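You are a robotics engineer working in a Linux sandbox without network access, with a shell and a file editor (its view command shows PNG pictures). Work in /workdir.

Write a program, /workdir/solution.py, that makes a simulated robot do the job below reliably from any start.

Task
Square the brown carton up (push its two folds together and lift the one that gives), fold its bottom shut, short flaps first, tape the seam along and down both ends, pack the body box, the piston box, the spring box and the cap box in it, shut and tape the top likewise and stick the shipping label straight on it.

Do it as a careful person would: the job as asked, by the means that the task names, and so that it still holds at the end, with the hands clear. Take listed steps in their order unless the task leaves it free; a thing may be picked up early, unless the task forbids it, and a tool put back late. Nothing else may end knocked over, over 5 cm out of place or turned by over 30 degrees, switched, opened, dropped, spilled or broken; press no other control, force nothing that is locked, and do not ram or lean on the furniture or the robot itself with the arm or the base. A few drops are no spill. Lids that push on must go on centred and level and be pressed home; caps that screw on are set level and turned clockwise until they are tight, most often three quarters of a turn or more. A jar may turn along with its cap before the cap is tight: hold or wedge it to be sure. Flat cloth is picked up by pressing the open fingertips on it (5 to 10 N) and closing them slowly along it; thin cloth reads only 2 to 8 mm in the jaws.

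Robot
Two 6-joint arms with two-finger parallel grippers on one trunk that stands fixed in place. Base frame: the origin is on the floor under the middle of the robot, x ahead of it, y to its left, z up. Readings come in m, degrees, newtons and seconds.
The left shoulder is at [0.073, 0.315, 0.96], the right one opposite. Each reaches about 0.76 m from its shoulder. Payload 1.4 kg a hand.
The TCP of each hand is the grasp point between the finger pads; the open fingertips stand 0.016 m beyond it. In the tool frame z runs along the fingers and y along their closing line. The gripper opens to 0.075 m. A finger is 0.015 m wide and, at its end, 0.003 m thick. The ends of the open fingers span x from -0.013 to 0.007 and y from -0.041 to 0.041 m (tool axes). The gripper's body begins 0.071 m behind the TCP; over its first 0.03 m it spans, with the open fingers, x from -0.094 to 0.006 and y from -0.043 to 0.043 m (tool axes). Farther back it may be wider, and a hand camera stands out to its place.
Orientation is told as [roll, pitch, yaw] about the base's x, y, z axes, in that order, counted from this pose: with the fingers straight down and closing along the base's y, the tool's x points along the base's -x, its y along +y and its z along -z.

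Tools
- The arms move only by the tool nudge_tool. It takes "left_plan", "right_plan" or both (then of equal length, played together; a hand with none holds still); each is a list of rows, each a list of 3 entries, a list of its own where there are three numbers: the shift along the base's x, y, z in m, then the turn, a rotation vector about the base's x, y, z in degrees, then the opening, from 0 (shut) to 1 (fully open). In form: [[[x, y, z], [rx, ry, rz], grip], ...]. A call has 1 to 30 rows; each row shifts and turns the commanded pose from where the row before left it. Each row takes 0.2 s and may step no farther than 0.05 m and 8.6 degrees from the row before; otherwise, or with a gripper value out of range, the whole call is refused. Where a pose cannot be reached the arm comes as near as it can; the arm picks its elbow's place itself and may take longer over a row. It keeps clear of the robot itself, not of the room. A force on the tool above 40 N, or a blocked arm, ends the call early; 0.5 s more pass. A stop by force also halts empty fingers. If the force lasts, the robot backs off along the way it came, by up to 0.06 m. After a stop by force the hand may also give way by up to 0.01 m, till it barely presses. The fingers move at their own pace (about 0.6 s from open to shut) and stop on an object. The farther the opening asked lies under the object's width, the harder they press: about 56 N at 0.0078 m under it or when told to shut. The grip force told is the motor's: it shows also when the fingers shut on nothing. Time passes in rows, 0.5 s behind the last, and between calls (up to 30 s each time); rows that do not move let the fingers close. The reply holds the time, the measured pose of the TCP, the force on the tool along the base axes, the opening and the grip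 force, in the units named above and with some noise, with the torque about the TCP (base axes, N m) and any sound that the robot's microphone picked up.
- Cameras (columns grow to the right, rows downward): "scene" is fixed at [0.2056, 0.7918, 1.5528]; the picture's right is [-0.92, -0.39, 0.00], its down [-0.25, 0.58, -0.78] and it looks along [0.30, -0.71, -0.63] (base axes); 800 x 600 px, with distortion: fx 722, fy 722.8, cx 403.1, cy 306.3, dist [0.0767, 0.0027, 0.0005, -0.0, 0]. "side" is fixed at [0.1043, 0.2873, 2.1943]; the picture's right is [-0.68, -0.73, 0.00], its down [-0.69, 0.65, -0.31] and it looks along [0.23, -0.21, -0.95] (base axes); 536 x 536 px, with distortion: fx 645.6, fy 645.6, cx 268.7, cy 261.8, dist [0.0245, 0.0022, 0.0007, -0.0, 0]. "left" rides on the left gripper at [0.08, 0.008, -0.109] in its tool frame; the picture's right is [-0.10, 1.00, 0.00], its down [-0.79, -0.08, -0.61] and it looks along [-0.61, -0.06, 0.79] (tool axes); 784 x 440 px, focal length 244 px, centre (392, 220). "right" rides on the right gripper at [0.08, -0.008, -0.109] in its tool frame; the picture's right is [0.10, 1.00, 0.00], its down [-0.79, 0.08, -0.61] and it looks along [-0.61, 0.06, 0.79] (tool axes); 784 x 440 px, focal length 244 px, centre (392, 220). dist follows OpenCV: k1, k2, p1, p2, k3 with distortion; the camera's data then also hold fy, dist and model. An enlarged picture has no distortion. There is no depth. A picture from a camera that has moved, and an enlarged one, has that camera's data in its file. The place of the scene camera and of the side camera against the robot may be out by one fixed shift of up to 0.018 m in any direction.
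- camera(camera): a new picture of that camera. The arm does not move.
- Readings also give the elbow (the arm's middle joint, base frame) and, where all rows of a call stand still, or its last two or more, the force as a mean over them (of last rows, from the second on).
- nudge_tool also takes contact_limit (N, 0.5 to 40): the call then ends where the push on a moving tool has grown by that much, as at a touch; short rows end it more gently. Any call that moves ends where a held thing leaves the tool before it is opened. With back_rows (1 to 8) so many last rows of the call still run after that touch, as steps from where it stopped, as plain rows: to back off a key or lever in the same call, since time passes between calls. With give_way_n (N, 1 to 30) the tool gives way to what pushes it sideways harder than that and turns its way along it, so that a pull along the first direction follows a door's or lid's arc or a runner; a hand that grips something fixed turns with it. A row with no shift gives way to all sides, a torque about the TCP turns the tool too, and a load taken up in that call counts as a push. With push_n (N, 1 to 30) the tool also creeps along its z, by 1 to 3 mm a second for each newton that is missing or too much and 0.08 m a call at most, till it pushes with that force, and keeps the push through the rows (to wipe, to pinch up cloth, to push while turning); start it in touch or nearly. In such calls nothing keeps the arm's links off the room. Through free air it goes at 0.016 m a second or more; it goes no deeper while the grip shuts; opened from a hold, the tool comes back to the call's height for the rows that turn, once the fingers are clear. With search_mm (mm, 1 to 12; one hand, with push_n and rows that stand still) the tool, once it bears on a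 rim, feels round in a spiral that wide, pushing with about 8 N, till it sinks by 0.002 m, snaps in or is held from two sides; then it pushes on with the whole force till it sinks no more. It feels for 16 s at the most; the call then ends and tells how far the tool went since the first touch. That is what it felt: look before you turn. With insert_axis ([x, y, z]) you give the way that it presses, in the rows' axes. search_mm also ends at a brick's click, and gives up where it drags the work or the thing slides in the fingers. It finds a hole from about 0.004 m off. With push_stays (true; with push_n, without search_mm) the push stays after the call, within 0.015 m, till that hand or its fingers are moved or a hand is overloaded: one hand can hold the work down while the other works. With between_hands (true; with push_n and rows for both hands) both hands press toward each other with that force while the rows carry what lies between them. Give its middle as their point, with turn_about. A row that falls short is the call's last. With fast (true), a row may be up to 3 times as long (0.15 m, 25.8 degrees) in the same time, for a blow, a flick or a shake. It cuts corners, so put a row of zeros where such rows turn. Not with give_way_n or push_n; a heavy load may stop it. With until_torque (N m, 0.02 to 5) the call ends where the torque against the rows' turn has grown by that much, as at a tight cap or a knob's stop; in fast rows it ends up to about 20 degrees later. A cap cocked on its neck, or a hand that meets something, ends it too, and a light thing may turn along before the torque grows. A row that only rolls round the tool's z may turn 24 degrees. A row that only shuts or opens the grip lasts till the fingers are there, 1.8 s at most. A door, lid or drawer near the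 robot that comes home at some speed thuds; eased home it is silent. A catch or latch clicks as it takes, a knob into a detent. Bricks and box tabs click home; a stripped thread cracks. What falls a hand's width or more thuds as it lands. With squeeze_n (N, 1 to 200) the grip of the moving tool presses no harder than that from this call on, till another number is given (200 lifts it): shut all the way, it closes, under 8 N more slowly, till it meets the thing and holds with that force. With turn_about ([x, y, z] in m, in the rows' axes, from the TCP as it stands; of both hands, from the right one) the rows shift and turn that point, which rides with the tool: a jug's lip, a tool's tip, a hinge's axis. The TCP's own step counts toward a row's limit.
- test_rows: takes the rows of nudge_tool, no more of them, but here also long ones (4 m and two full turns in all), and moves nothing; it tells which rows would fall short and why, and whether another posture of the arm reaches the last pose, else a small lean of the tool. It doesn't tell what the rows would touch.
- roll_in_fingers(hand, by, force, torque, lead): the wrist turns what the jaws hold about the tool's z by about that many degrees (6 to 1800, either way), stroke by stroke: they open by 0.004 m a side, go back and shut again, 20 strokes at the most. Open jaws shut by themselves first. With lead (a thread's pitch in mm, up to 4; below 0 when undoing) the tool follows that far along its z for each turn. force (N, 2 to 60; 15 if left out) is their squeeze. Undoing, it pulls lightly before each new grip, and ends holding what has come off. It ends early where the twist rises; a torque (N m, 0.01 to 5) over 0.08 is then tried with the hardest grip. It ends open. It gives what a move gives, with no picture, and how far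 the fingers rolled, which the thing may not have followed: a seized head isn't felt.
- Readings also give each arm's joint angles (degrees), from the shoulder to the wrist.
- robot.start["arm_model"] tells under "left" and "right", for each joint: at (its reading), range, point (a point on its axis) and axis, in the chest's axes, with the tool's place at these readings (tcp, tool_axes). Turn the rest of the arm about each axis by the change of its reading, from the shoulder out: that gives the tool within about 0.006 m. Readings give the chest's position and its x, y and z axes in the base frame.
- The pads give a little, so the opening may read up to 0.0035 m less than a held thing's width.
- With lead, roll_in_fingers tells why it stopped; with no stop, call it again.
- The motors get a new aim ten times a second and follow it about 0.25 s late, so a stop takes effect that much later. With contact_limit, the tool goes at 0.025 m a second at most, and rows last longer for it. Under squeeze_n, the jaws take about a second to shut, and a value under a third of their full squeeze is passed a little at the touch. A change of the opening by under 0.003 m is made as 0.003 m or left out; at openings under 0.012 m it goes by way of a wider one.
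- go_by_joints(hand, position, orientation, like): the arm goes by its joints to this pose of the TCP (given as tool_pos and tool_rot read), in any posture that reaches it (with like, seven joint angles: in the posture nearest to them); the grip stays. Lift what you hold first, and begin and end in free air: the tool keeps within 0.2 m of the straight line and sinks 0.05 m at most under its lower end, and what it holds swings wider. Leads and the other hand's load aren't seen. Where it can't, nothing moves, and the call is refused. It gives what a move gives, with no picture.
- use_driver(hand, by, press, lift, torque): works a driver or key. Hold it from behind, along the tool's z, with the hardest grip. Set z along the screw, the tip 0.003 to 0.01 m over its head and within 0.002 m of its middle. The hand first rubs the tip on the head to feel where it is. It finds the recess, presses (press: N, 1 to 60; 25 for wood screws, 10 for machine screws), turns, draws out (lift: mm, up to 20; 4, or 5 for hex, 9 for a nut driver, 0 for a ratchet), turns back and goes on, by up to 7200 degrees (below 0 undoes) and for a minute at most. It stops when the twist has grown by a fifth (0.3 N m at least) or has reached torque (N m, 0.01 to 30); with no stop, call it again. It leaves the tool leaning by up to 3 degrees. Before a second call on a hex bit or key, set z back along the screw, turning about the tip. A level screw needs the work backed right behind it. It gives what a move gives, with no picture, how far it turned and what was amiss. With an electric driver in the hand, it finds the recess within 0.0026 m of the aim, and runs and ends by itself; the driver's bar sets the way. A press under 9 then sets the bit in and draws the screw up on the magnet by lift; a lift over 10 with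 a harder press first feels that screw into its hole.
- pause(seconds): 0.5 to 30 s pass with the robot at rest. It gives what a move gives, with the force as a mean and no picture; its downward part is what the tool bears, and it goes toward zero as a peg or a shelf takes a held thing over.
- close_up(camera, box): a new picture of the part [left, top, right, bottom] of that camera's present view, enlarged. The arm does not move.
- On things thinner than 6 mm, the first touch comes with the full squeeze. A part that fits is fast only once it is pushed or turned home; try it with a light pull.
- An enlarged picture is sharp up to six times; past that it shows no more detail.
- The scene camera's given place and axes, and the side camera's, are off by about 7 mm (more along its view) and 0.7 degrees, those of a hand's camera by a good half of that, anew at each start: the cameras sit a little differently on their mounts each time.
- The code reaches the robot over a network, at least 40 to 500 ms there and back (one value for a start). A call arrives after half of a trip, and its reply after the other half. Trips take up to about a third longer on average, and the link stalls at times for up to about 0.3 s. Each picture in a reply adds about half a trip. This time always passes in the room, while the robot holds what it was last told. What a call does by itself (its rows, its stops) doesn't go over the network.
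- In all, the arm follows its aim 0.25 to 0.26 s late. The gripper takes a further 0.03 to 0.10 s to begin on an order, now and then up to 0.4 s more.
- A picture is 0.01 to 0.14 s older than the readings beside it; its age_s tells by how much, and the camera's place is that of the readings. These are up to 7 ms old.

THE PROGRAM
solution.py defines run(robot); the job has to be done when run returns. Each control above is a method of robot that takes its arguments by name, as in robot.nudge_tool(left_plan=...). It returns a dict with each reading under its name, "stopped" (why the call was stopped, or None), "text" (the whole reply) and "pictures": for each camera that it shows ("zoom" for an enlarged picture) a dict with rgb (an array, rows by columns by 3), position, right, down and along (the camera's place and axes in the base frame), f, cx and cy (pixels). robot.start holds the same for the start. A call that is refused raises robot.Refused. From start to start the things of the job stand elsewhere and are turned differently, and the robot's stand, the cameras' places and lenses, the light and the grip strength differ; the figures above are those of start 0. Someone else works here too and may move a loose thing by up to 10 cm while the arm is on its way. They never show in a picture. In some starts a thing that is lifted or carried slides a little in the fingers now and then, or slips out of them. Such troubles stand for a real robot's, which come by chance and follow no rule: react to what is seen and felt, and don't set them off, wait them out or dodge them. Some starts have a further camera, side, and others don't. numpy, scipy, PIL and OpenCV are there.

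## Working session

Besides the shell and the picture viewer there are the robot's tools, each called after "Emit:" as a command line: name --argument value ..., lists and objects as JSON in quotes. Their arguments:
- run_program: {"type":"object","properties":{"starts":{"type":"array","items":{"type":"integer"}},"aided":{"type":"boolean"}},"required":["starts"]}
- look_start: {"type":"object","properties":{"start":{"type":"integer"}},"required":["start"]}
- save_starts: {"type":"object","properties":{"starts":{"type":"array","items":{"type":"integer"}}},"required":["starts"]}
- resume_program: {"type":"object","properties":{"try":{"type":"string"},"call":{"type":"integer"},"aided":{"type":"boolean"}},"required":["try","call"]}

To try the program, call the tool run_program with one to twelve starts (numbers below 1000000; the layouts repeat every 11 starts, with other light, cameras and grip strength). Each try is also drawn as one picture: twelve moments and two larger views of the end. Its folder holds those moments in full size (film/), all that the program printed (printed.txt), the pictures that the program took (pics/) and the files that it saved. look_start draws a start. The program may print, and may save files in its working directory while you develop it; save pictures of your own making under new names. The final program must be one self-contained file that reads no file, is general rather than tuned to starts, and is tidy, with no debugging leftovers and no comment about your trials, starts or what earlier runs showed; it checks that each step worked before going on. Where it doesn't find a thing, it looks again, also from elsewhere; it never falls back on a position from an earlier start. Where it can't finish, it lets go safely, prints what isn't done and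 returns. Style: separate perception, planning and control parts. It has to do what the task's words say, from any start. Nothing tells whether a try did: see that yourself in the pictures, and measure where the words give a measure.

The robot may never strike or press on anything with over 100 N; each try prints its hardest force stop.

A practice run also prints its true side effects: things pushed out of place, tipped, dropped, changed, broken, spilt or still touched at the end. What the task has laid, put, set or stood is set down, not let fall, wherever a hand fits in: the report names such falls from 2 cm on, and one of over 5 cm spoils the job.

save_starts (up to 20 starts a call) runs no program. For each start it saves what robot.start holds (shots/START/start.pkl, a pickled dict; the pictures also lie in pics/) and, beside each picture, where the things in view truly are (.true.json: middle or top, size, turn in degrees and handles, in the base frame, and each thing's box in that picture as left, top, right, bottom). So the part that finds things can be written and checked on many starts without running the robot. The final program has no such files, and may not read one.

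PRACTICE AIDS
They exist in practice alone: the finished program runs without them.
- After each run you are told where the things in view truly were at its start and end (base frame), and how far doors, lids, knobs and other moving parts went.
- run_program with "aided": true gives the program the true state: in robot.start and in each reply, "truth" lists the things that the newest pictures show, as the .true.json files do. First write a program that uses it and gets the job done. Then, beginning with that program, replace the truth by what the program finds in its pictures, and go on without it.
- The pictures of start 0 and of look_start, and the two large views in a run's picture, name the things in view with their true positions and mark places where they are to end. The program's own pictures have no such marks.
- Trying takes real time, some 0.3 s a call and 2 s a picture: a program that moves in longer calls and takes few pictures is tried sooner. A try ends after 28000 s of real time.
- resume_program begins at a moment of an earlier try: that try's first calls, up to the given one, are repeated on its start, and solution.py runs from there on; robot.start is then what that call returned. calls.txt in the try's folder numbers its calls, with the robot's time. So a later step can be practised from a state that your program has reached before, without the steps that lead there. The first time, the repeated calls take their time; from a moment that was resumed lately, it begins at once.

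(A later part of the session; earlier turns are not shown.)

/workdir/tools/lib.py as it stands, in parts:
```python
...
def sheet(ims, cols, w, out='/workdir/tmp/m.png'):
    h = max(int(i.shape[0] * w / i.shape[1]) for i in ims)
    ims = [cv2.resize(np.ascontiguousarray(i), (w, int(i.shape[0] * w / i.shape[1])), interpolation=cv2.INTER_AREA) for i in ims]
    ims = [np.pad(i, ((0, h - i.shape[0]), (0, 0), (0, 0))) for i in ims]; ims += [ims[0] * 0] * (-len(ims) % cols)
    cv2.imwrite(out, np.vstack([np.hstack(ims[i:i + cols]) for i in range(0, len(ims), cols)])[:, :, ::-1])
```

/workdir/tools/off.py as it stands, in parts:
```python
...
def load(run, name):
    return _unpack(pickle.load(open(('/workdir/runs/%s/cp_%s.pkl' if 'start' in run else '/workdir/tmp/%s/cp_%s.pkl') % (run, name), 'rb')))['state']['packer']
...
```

View /workdir/tmp/ends.png

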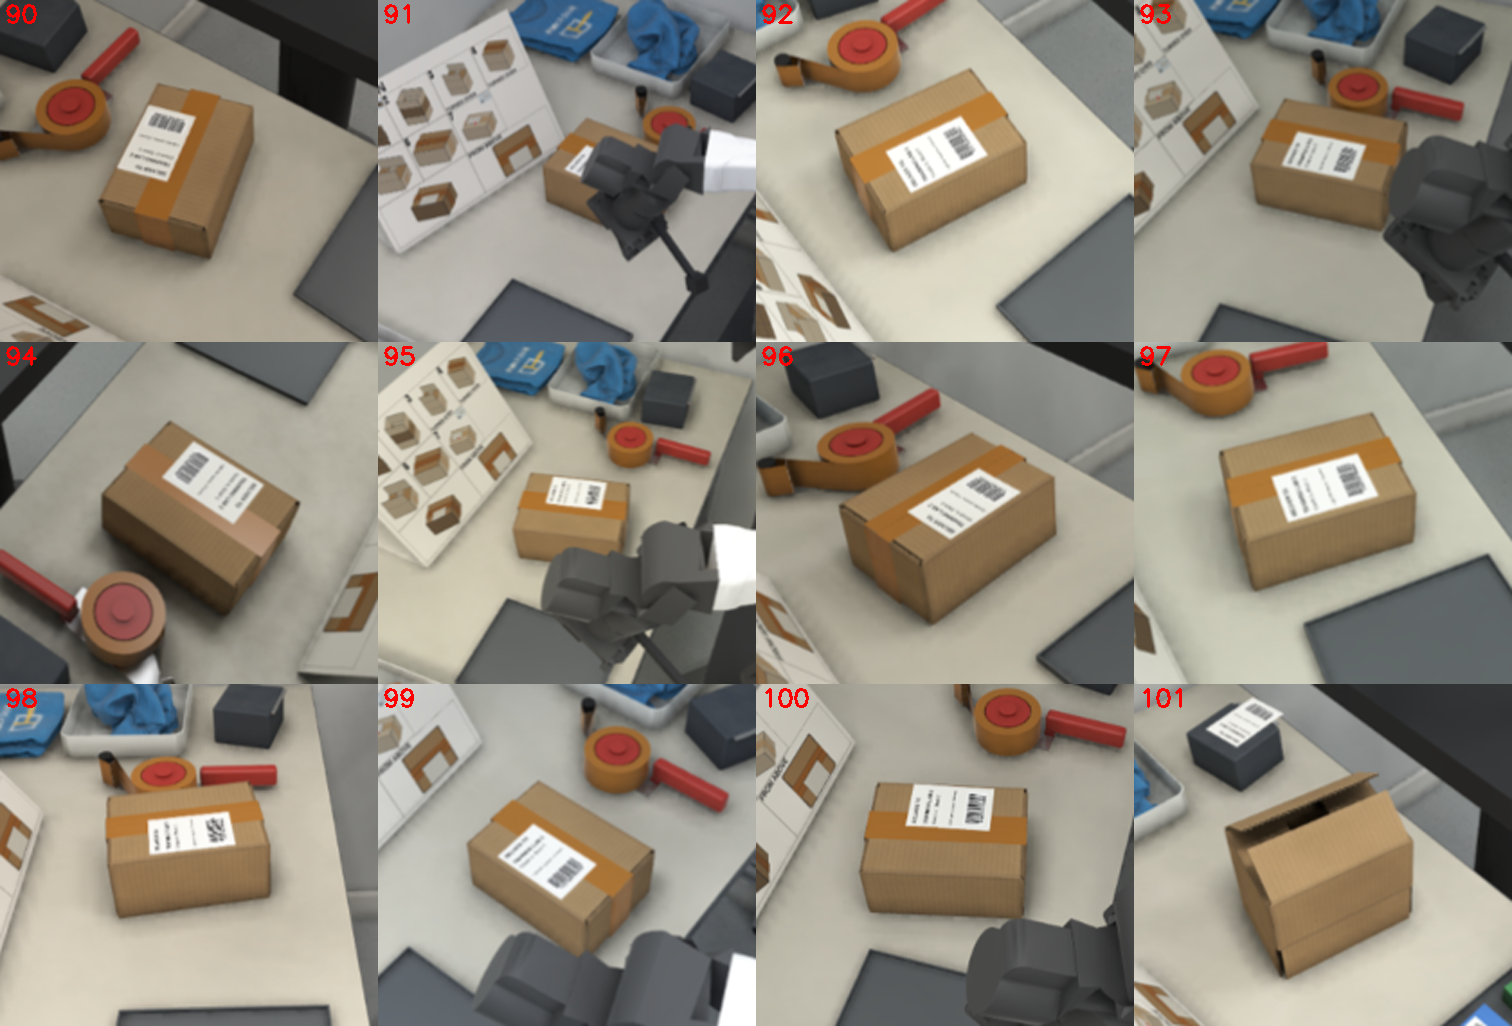

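View /workdir/runs/083_start101/film.png

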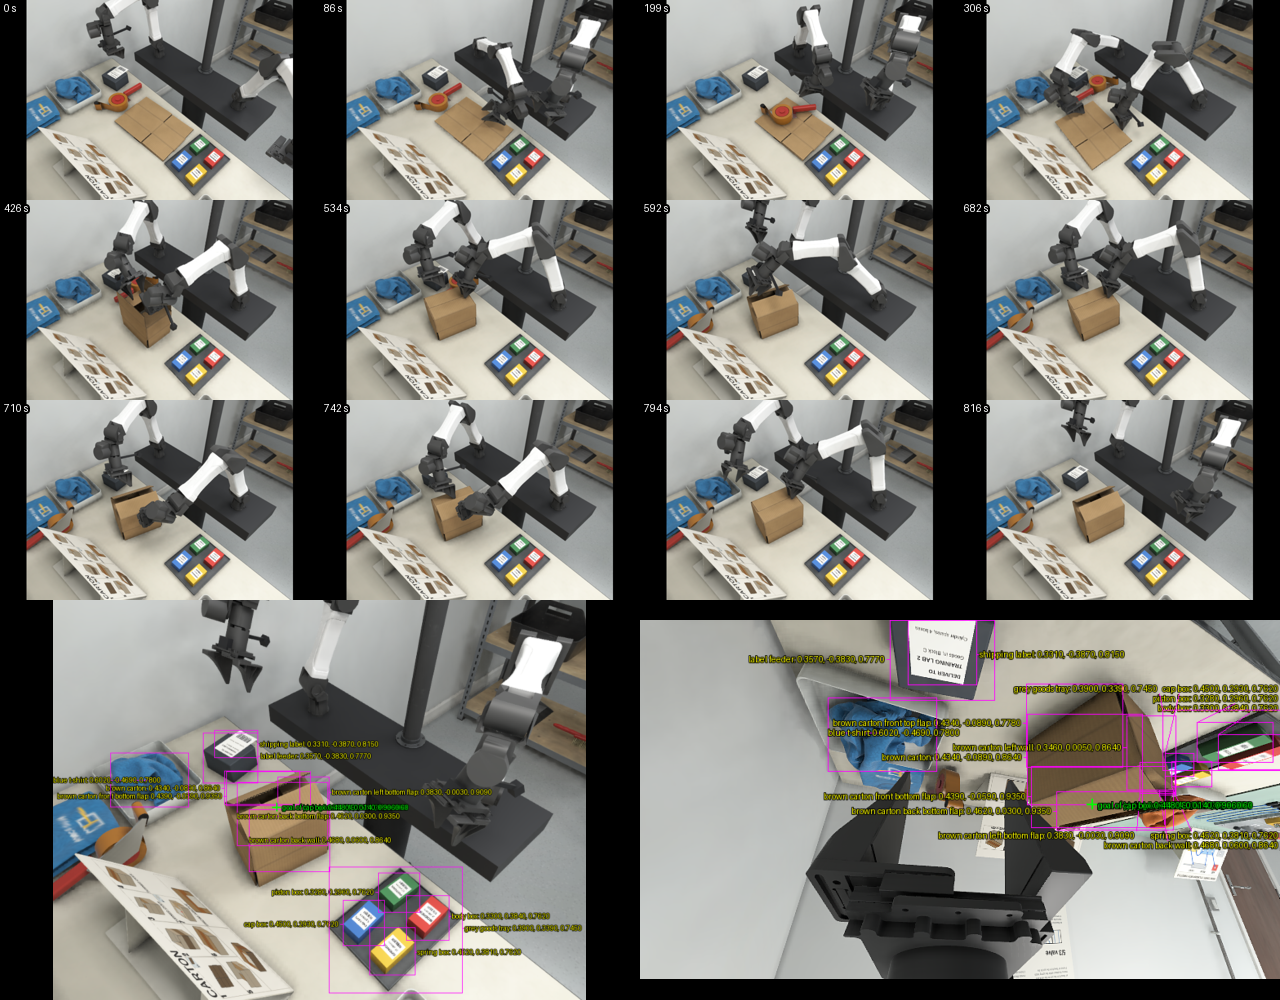

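```bash
cd /workdir && cmp solution.py old/final_083.py && echo "solution.py identical to tested build" && wc -l solution.py && grep -nE "truth|open\(|pickle|imwrite|np\.save|np\.load" solution.py | head; ls -d runs/083_*; ls runs/083_start90 runs/083_start90/film; ls runs/083_start90/pics | wc -l; cat runs/083_start90/printed.txt | head -60
```

```text
solution.py identical to tested build
3064 solution.py
runs/083_start100
runs/083_start101
runs/083_start90
runs/083_start91
runs/083_start92
runs/083_start93
runs/083_start94
runs/083_start95
runs/083_start96
runs/083_start97
runs/083_start98
runs/083_start99
runs/083_start90:
calls.txt
film
film.png
pics
printed.txt
solution.py

runs/083_start90/film:
00_0s.png
01_250s.png
02_657s.png
03_826s.png
04_914s.png
05_991s.png
06_1142s.png
07_1201s.png
08_1327s.png
09_1373s.png
10_1526s.png
11_1594s.png
734
The carton is packed, taped and labelled.
```

```bash
cd /workdir && ls runs/083_start90/pics | grep png | sed 's/^[0-9]*_//' | sort | uniq -c; ls runs/083_start90/pics | grep -E "scene.*png" | tr '\n' ' '; echo; sed -n 1,5p runs/083_start90/calls.txt | cut -c1-200; wc -l runs/083_start90/calls.txt; grep -n "^def " solution.py | tail -50
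```

```text
    103 left.png
     90 right.png
     87 scene.png
     87 side.png
000_scene.png 003_scene.png 077_scene.png 084_scene.png 089_scene.png 104_scene.png 111_scene.png 124_scene.png 128_scene.png 135_scene.png 142_scene.png 147_scene.png 170_scene.png 174_scene.png 181_scene.png 186_scene.png 194_scene.png 209_scene.png 214_scene.png 248_scene.png 254_scene.png 267_scene.png 273_scene.png 291_scene.png 305_scene.png 309_scene.png 324_scene.png 329_scene.png 379_scene.png 383_scene.png 388_scene.png 407_scene.png 414_scene.png 426_scene.png 431_scene.png 435_scene.png 441_scene.png 451_scene.png 466_scene.png 470_scene.png 474_scene.png 478_scene.png 482_scene.png 493_scene.png 509_scene.png 513_scene.png 517_scene.png 521_scene.png 525_scene.png 545_scene.png 550_scene.png 561_scene.png 572_scene.png 576_scene.png 580_scene.png 584_scene.png 588_scene.png 606_scene.png 611_scene.png 622_scene.png 634_scene.png 638_scene.png 643_scene.png 676_scene.png 682_scene.png 699_scene.png 704_scene.png 720_scene.png 726_scene.png 746_scene.png 760_scene.png 764_scene.png 779_scene.png 784_scene.png 831_scene.png 835_scene.png 840_scene.png 853_scene.png 857_scene.png 863_scene.png 876_scene.png 906_scene.png 924_scene.png 929_scene.png 944_scene.png 950_scene.png 964_scene.png 
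1 4.1 s nudge_tool
2 4.4 s camera
3 4.8 s camera
4 5.2 s camera
5 5.6 s camera
935 runs/083_start90/calls.txt
363:def standing_off(room, hand, pose, shift, shape=SHUT_HAND):
373:def sweep(stations, step=7.0):
382:def route(hand, start, goal, room, shape, other):
427:def wall_frames(opening):
437:def carton_boxes(pose, opening, flaps):
458:def gun_boxes(pose):
465:def disc(middle, radius, half_height):
479:def looks(name, pose, opening, flaps):
544:def ramp(values, width):
548:def nearest_axes(matrix):
553:def picture_pose(picture):
642:def hits(boxes, eye, rays):
653:def rims(box, eye, spacing):
669:def frames_of(parts):
728:def solve(misses, start, spread, scale, rounds=3):
740:def fit(views, shape, spread, others, reaches):
759:def bench_map(views, colour, height, boxes):
772:def search(views, parts, boxes, near, radius):
1002:def natural(hand, point, lean, swing, roll):
1012:def touching(point, axes, tip=FINGERTIP):
1017:def pressing(point, axes, way, opening=0.0):
1024:def pad_of(axes, way):
1029:def outline(boxes, spacing=0.03):
1038:def placed(pose, spheres):
1047:def flat_pose(x, y, yaw):
1093:def gun_spheres():
1104:def gun_grasp(facing, lean, along):
1110:def lying_gun(x, y, yaw, height=0.0):
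1117:def gun_ease(world, gun, grasp):
1128:def plan_gun_stand(world):
1141:def plan_gun_turn(world, taping_grasp):
1165:def flap_grasp(flap, end, facing, along, slant, depth):
1170:def plan_blank(world):
1229:def standing_pose(x, y, seam, end):
1235:def rim_of(carton):
1245:def resting_marks(world, clutter, carton):
1252:def flap_face(rim, outward, fold, radius, along):
1261:def upper_flap(carton, outward):
1268:def side_way(rim, axis, hand):
1273:def rooms_with(world, states):
1280:def body_box(world):
1460:def work_place(world, end):
1470:def goods_grasp(facing, along, lean):
1475:def goods_ease(room, box, grasp):
1482:def room_without(world, name):
1524:def plan_goods_grasp(world, name, hold):
1530:def plan_goods_turn(world, name, hold):
1825:def plan_look(room, hand, target, eye, shape=OPEN_HAND):
1839:def plan_survey(world, hand, start, count=10):
3053:def run(robot):
```

View /workdir/runs/083_start91/film.png

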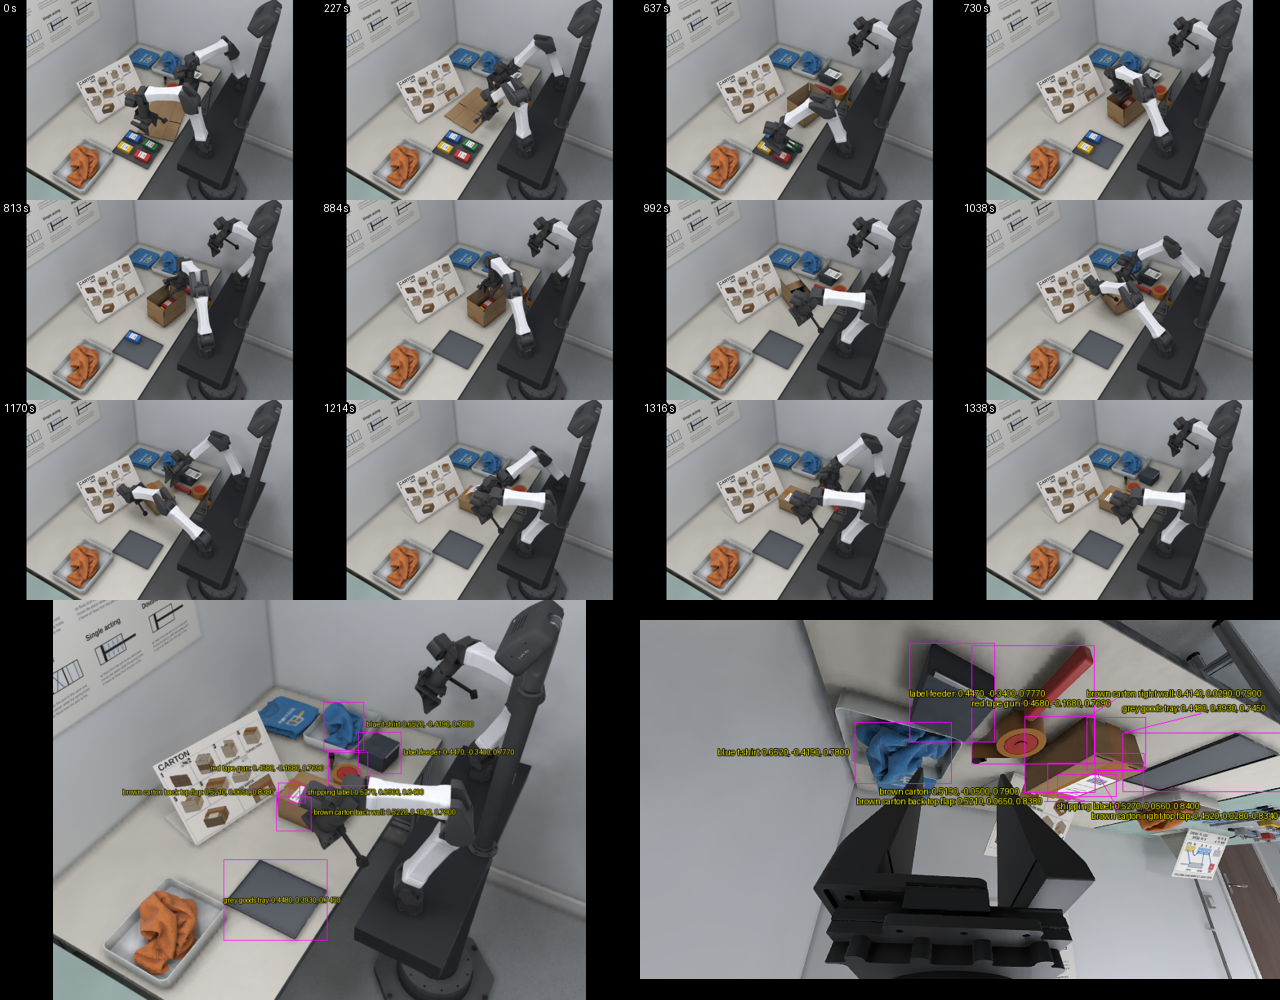

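```bash
cd /workdir && cat > tmp/sheet90.py <<'E'
import glob,cv2,numpy as np,sys
s=sys.argv[1]; cam=sys.argv[2]
fs=sorted(glob.glob(f'runs/083_start{s}/pics/*_{cam}.png'), key=lambda f:int(f.split('/')[-1].split('_')[0]))
a,b=int(sys.argv[3]),int(sys.argv[4])
t=[]
for f in fs[a:b]:
    im=cv2.imread(f); im=cv2.resize(im,(266,200))
    cv2.putText(im,f.split('/')[-1][:4],(3,16),0,0.55,(0,255,255),2); t.append(im)
while len(t)%6: t.append(np.zeros_like(t[0]))
cv2.imwrite('tmp/sheet.png',np.vstack([np.hstack(t[i:i+6]) for i in range(0,len(t),6)]))
E
python tmp/sheet90.py 90 scene 12 42; sed -n 3025,3064p solution.py; cat runs/083_start90/pics/329_scene.json | head -c 700; awk '{print $4}' runs/083_start90/calls.txt | sort | uniq -c
```

```text
    def rest(self):
        self.arms.travel(self.world.room(), **REST)

    def steps(self):
        return [('finding the things', self.survey),
                ('laying the tape gun ready', self.turn_gun_round),
                ('squaring the carton up', lambda: self.attempt(self.square_up, tries=6)),
                ('standing it with its bottom up', lambda: self.turn_up(BOTTOM)),
                ('shutting and taping the bottom', lambda: self.shut_end(BOTTOM)),
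                ('turning the carton over', self.turn_over),
                ('packing the boxes', self.pack_all),
                ('shutting and taping the top', lambda: self.shut_end(TOP)),
                ('sticking the label on', self.stick_label),
                ('putting the tape gun back', self.put_gun_back),
                ('taking the hands away', self.rest)]

    def give_up(self):
        """Set down what the hands hold and take them clear of the work, as far as that can be done."""
        if self.world.edge is None:
            return
        for step in (self.let_go, self.rest):
            try:
                step()
            except (Failed, self.arms.robot.Refused) as trouble:
                print('While letting go:', trouble)


def run(robot):
    packer = Packer(robot)
    steps = packer.steps()
    for index, (_, step) in enumerate(steps):
        try:
            step()
        except (Failed, robot.Refused) as trouble:
            print('Cannot go on:', trouble)
            packer.give_up()
            print('Not done:', '; '.join(name for name, _ in steps[index:]))
            return
    print('The carton is packed, taped and labelled.')
{"position": [0.8161, 0.389, 1.6589], "right": [-0.5346, 0.8451, 0.0], "down": [0.6769, 0.4282, -0.5987], "along": [-0.5059, -0.3201, -0.801], "f": 552.1, "cx": 403.1, "cy": 306.3, "fy": 552.7, "dist": [0.0767, 0.0027, 0.0005, -0.0, 0], "model": "radial", "age_s": 0.09}    363 camera
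    562 nudge_tool
     10 pause
```

View /workdir/tmp/sheet.png

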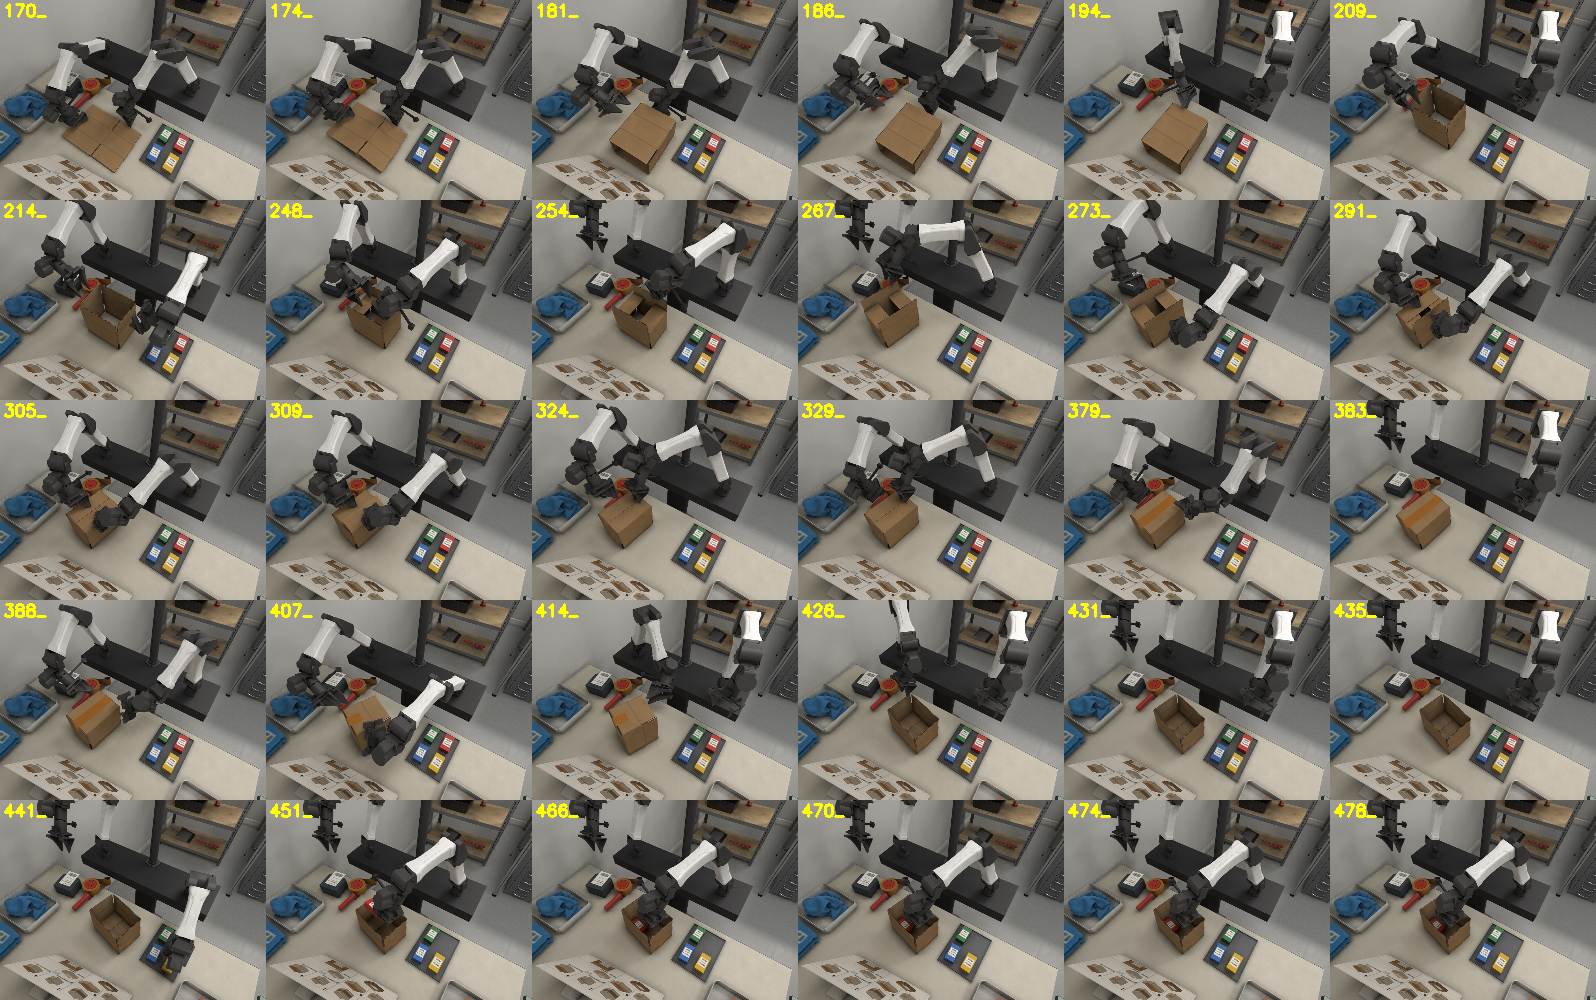

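```bash
cd /workdir && cat > tmp/bottoms.py <<'E'
import glob,cv2,json,numpy as np
def num(f): return int(f.split('/')[-1].split('_')[0])
def crop(f,P,half=0.19,size=260):
    c=json.load(open(f[:-4]+'.json')); im=cv2.imread(f)
    d=np.array(P)-c['position']; z=d@c['along']
    u=c['cx']+c['f']*(d@c['right'])/z; v=c['cy']+c['f']*(d@c['down'])/z
    r=half*c['f']/z; k=size/(2*r)
    M=np.array([[k,0,size/2-k*u],[0,k,size/2-k*v]])
    return cv2.warpAffine(im,M,(size,size),flags=cv2.INTER_CUBIC)
rows=[]
for s in range(90,101):
    fs=sorted(glob.glob(f'runs/083_start{s}/pics/*_scene.png'),key=num)
    n=[num(f) for f in fs]
    gaps=[i+1 for i in range(len(n)-1) if n[i+1]-n[i]>=40 and n[i]>200]
    i=gaps[0]
    print(s,[(n[g-1],n[g]) for g in gaps])
    row=[]
    for f in (fs[i+1],fs[i+2],fs[i+4]):
        t=crop(f,[0.47,0.02,0.84]); cv2.putText(t,f'{s}:{num(f)}',(3,16),0,0.55,(0,255,255),2); row.append(t)
    rows.append(np.hstack(row))
rows.append(np.zeros_like(rows[0]))
cv2.imwrite('tmp/bottoms.png',np.vstack([np.hstack(rows[i:i+2]) for i in range(0,12,2)]))
E
python tmp/bottoms.py
```

```text
90 [(329, 379), (784, 831)]
91 [(321, 371), (805, 849)]
92 [(338, 388), (891, 934)]
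93 [(339, 389), (816, 862)]
94 [(333, 381), (785, 837)]
95 [(322, 367), (775, 820)]
96 [(335, 380), (837, 887)]
97 [(328, 376), (810, 859)]
98 [(373, 420), (890, 940)]
99 [(370, 420), (851, 896)]
100 [(334, 380), (797, 845)]
```

View /workdir/tmp/bottoms.png

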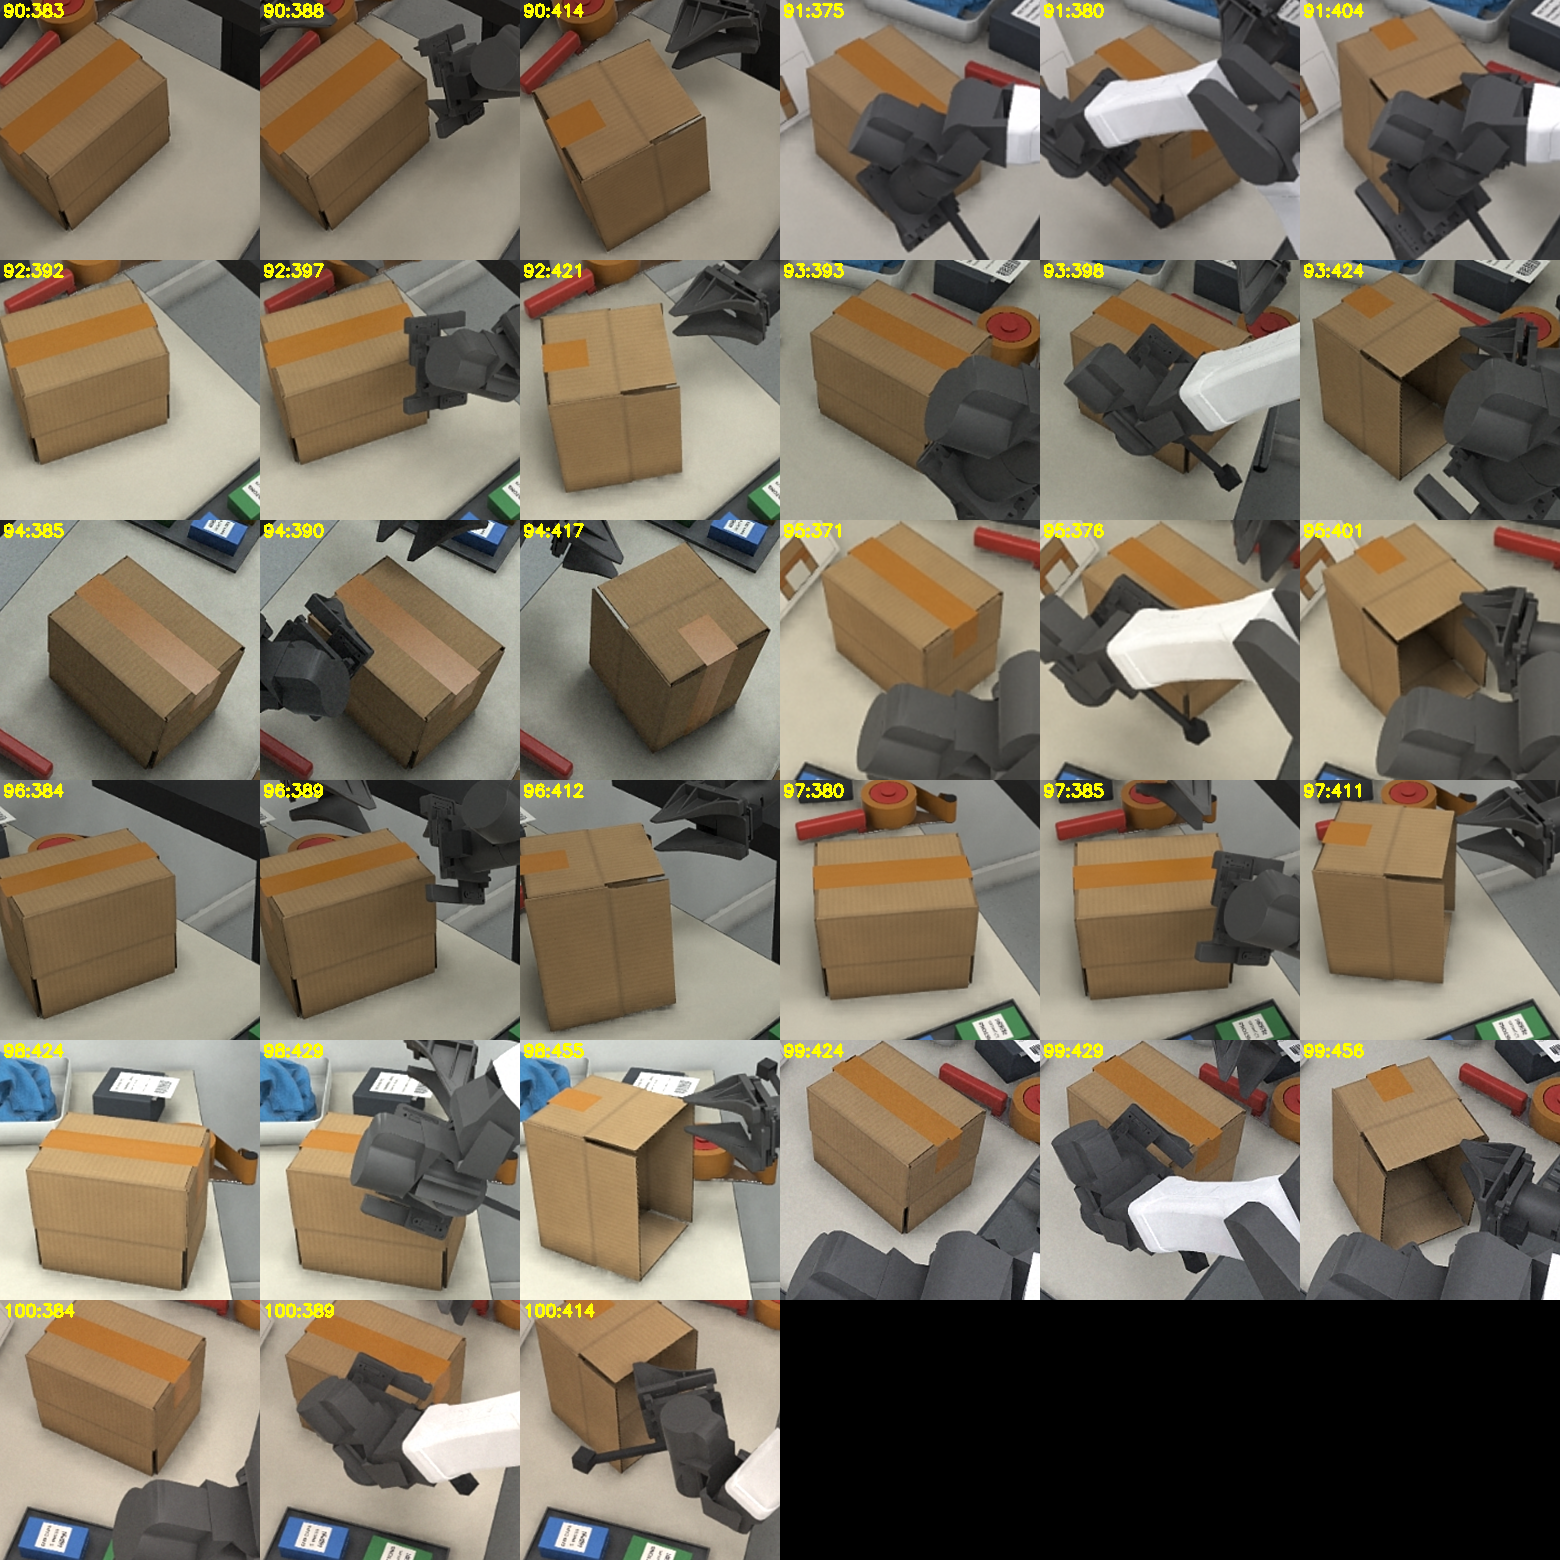

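```bash
cd /workdir && cat > tmp/tops.py <<'E'
import glob,cv2,json,numpy as np
exec(open('tmp/bottoms.py').read().split('rows=[]')[0])
rows=[]
for s in range(90,101):
    fs=sorted(glob.glob(f'runs/083_start{s}/pics/*_scene.png'),key=num)
    n=[num(f) for f in fs]
    i=[i+1 for i in range(len(n)-1) if n[i+1]-n[i]>=40 and n[i]>200][1]
    sd=sorted(glob.glob(f'runs/083_start{s}/pics/*_side.png'),key=num)
    pick=[fs[i],fs[i+1], sd[-1] if sd else fs[-1]]
    row=[]
    for f in pick:
        t=crop(f,[0.47,0.02,0.80]); cv2.putText(t,f'{s}:{f.split("/")[-1][:-4]}',(3,16),0,0.5,(0,255,255),2); row.append(t)
    rows.append(np.hstack(row))
rows.append(np.zeros_like(rows[0]))
cv2.imwrite('tmp/tops.png',np.vstack([np.hstack(rows[i:i+2]) for i in range(0,12,2)]))
t=[]
for f in sorted(glob.glob('runs/083_start91/pics/*.png'),key=num):
    if num(f)>=849:
        im=cv2.resize(cv2.imread(f),(260,170)); cv2.putText(im,f.split('/')[-1][:-4],(3,16),0,0.5,(0,255,255),2); t.append(im)
while len(t)%6: t.append(np.zeros_like(t[0]))
cv2.imwrite('tmp/top91.png',np.vstack([np.hstack(t[i:i+6]) for i in range(0,len(t),6)]))
E
python tmp/tops.py; for s in $(seq 90 101); do echo "== $s"; cat runs/083_start$s/printed.txt; done
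```

```text
== 90
The carton is packed, taped and labelled.
== 91
Trying again: the spring box has been moved
The carton is packed, taped and labelled.
== 92
Trying again: an arm was stopped (stopped in row 5 (left hand): the held thing left the tool; the commanded pose is now the measured one)
Trying again: the box has slid in the fingers
The carton is packed, taped and labelled.
== 93
The carton is packed, taped and labelled.
== 94
The carton is packed, taped and labelled.
== 95
The carton is packed, taped and labelled.
== 96
Trying again: the body box has been moved
The carton is packed, taped and labelled.
== 97
The carton is packed, taped and labelled.
== 98
Trying again: the fingers slip off the flap
Trying again: the spring box has been moved
The carton is packed, taped and labelled.
== 99
Trying again: the fingers slip off the flap
The carton is packed, taped and labelled.
== 100
The carton is packed, taped and labelled.
== 101
Trying again: an arm was stopped (stopped in row 6 (right hand): the held thing left the tool; the commanded pose is now the measured one)
Trying again: an arm was stopped on its way (stopped in row 5 (right hand): the held thing left the tool; the commanded pose is now the measured one)
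Trying again: the gun is not to be seen
Trying again: there is no free way for the arms
Cannot go on: the gun is not to be seen
Not done: shutting and taping the bottom; turning the carton over; packing the boxes; shutting and taping the top; sticking the label on; putting the tape gun back; taking the hands away
```

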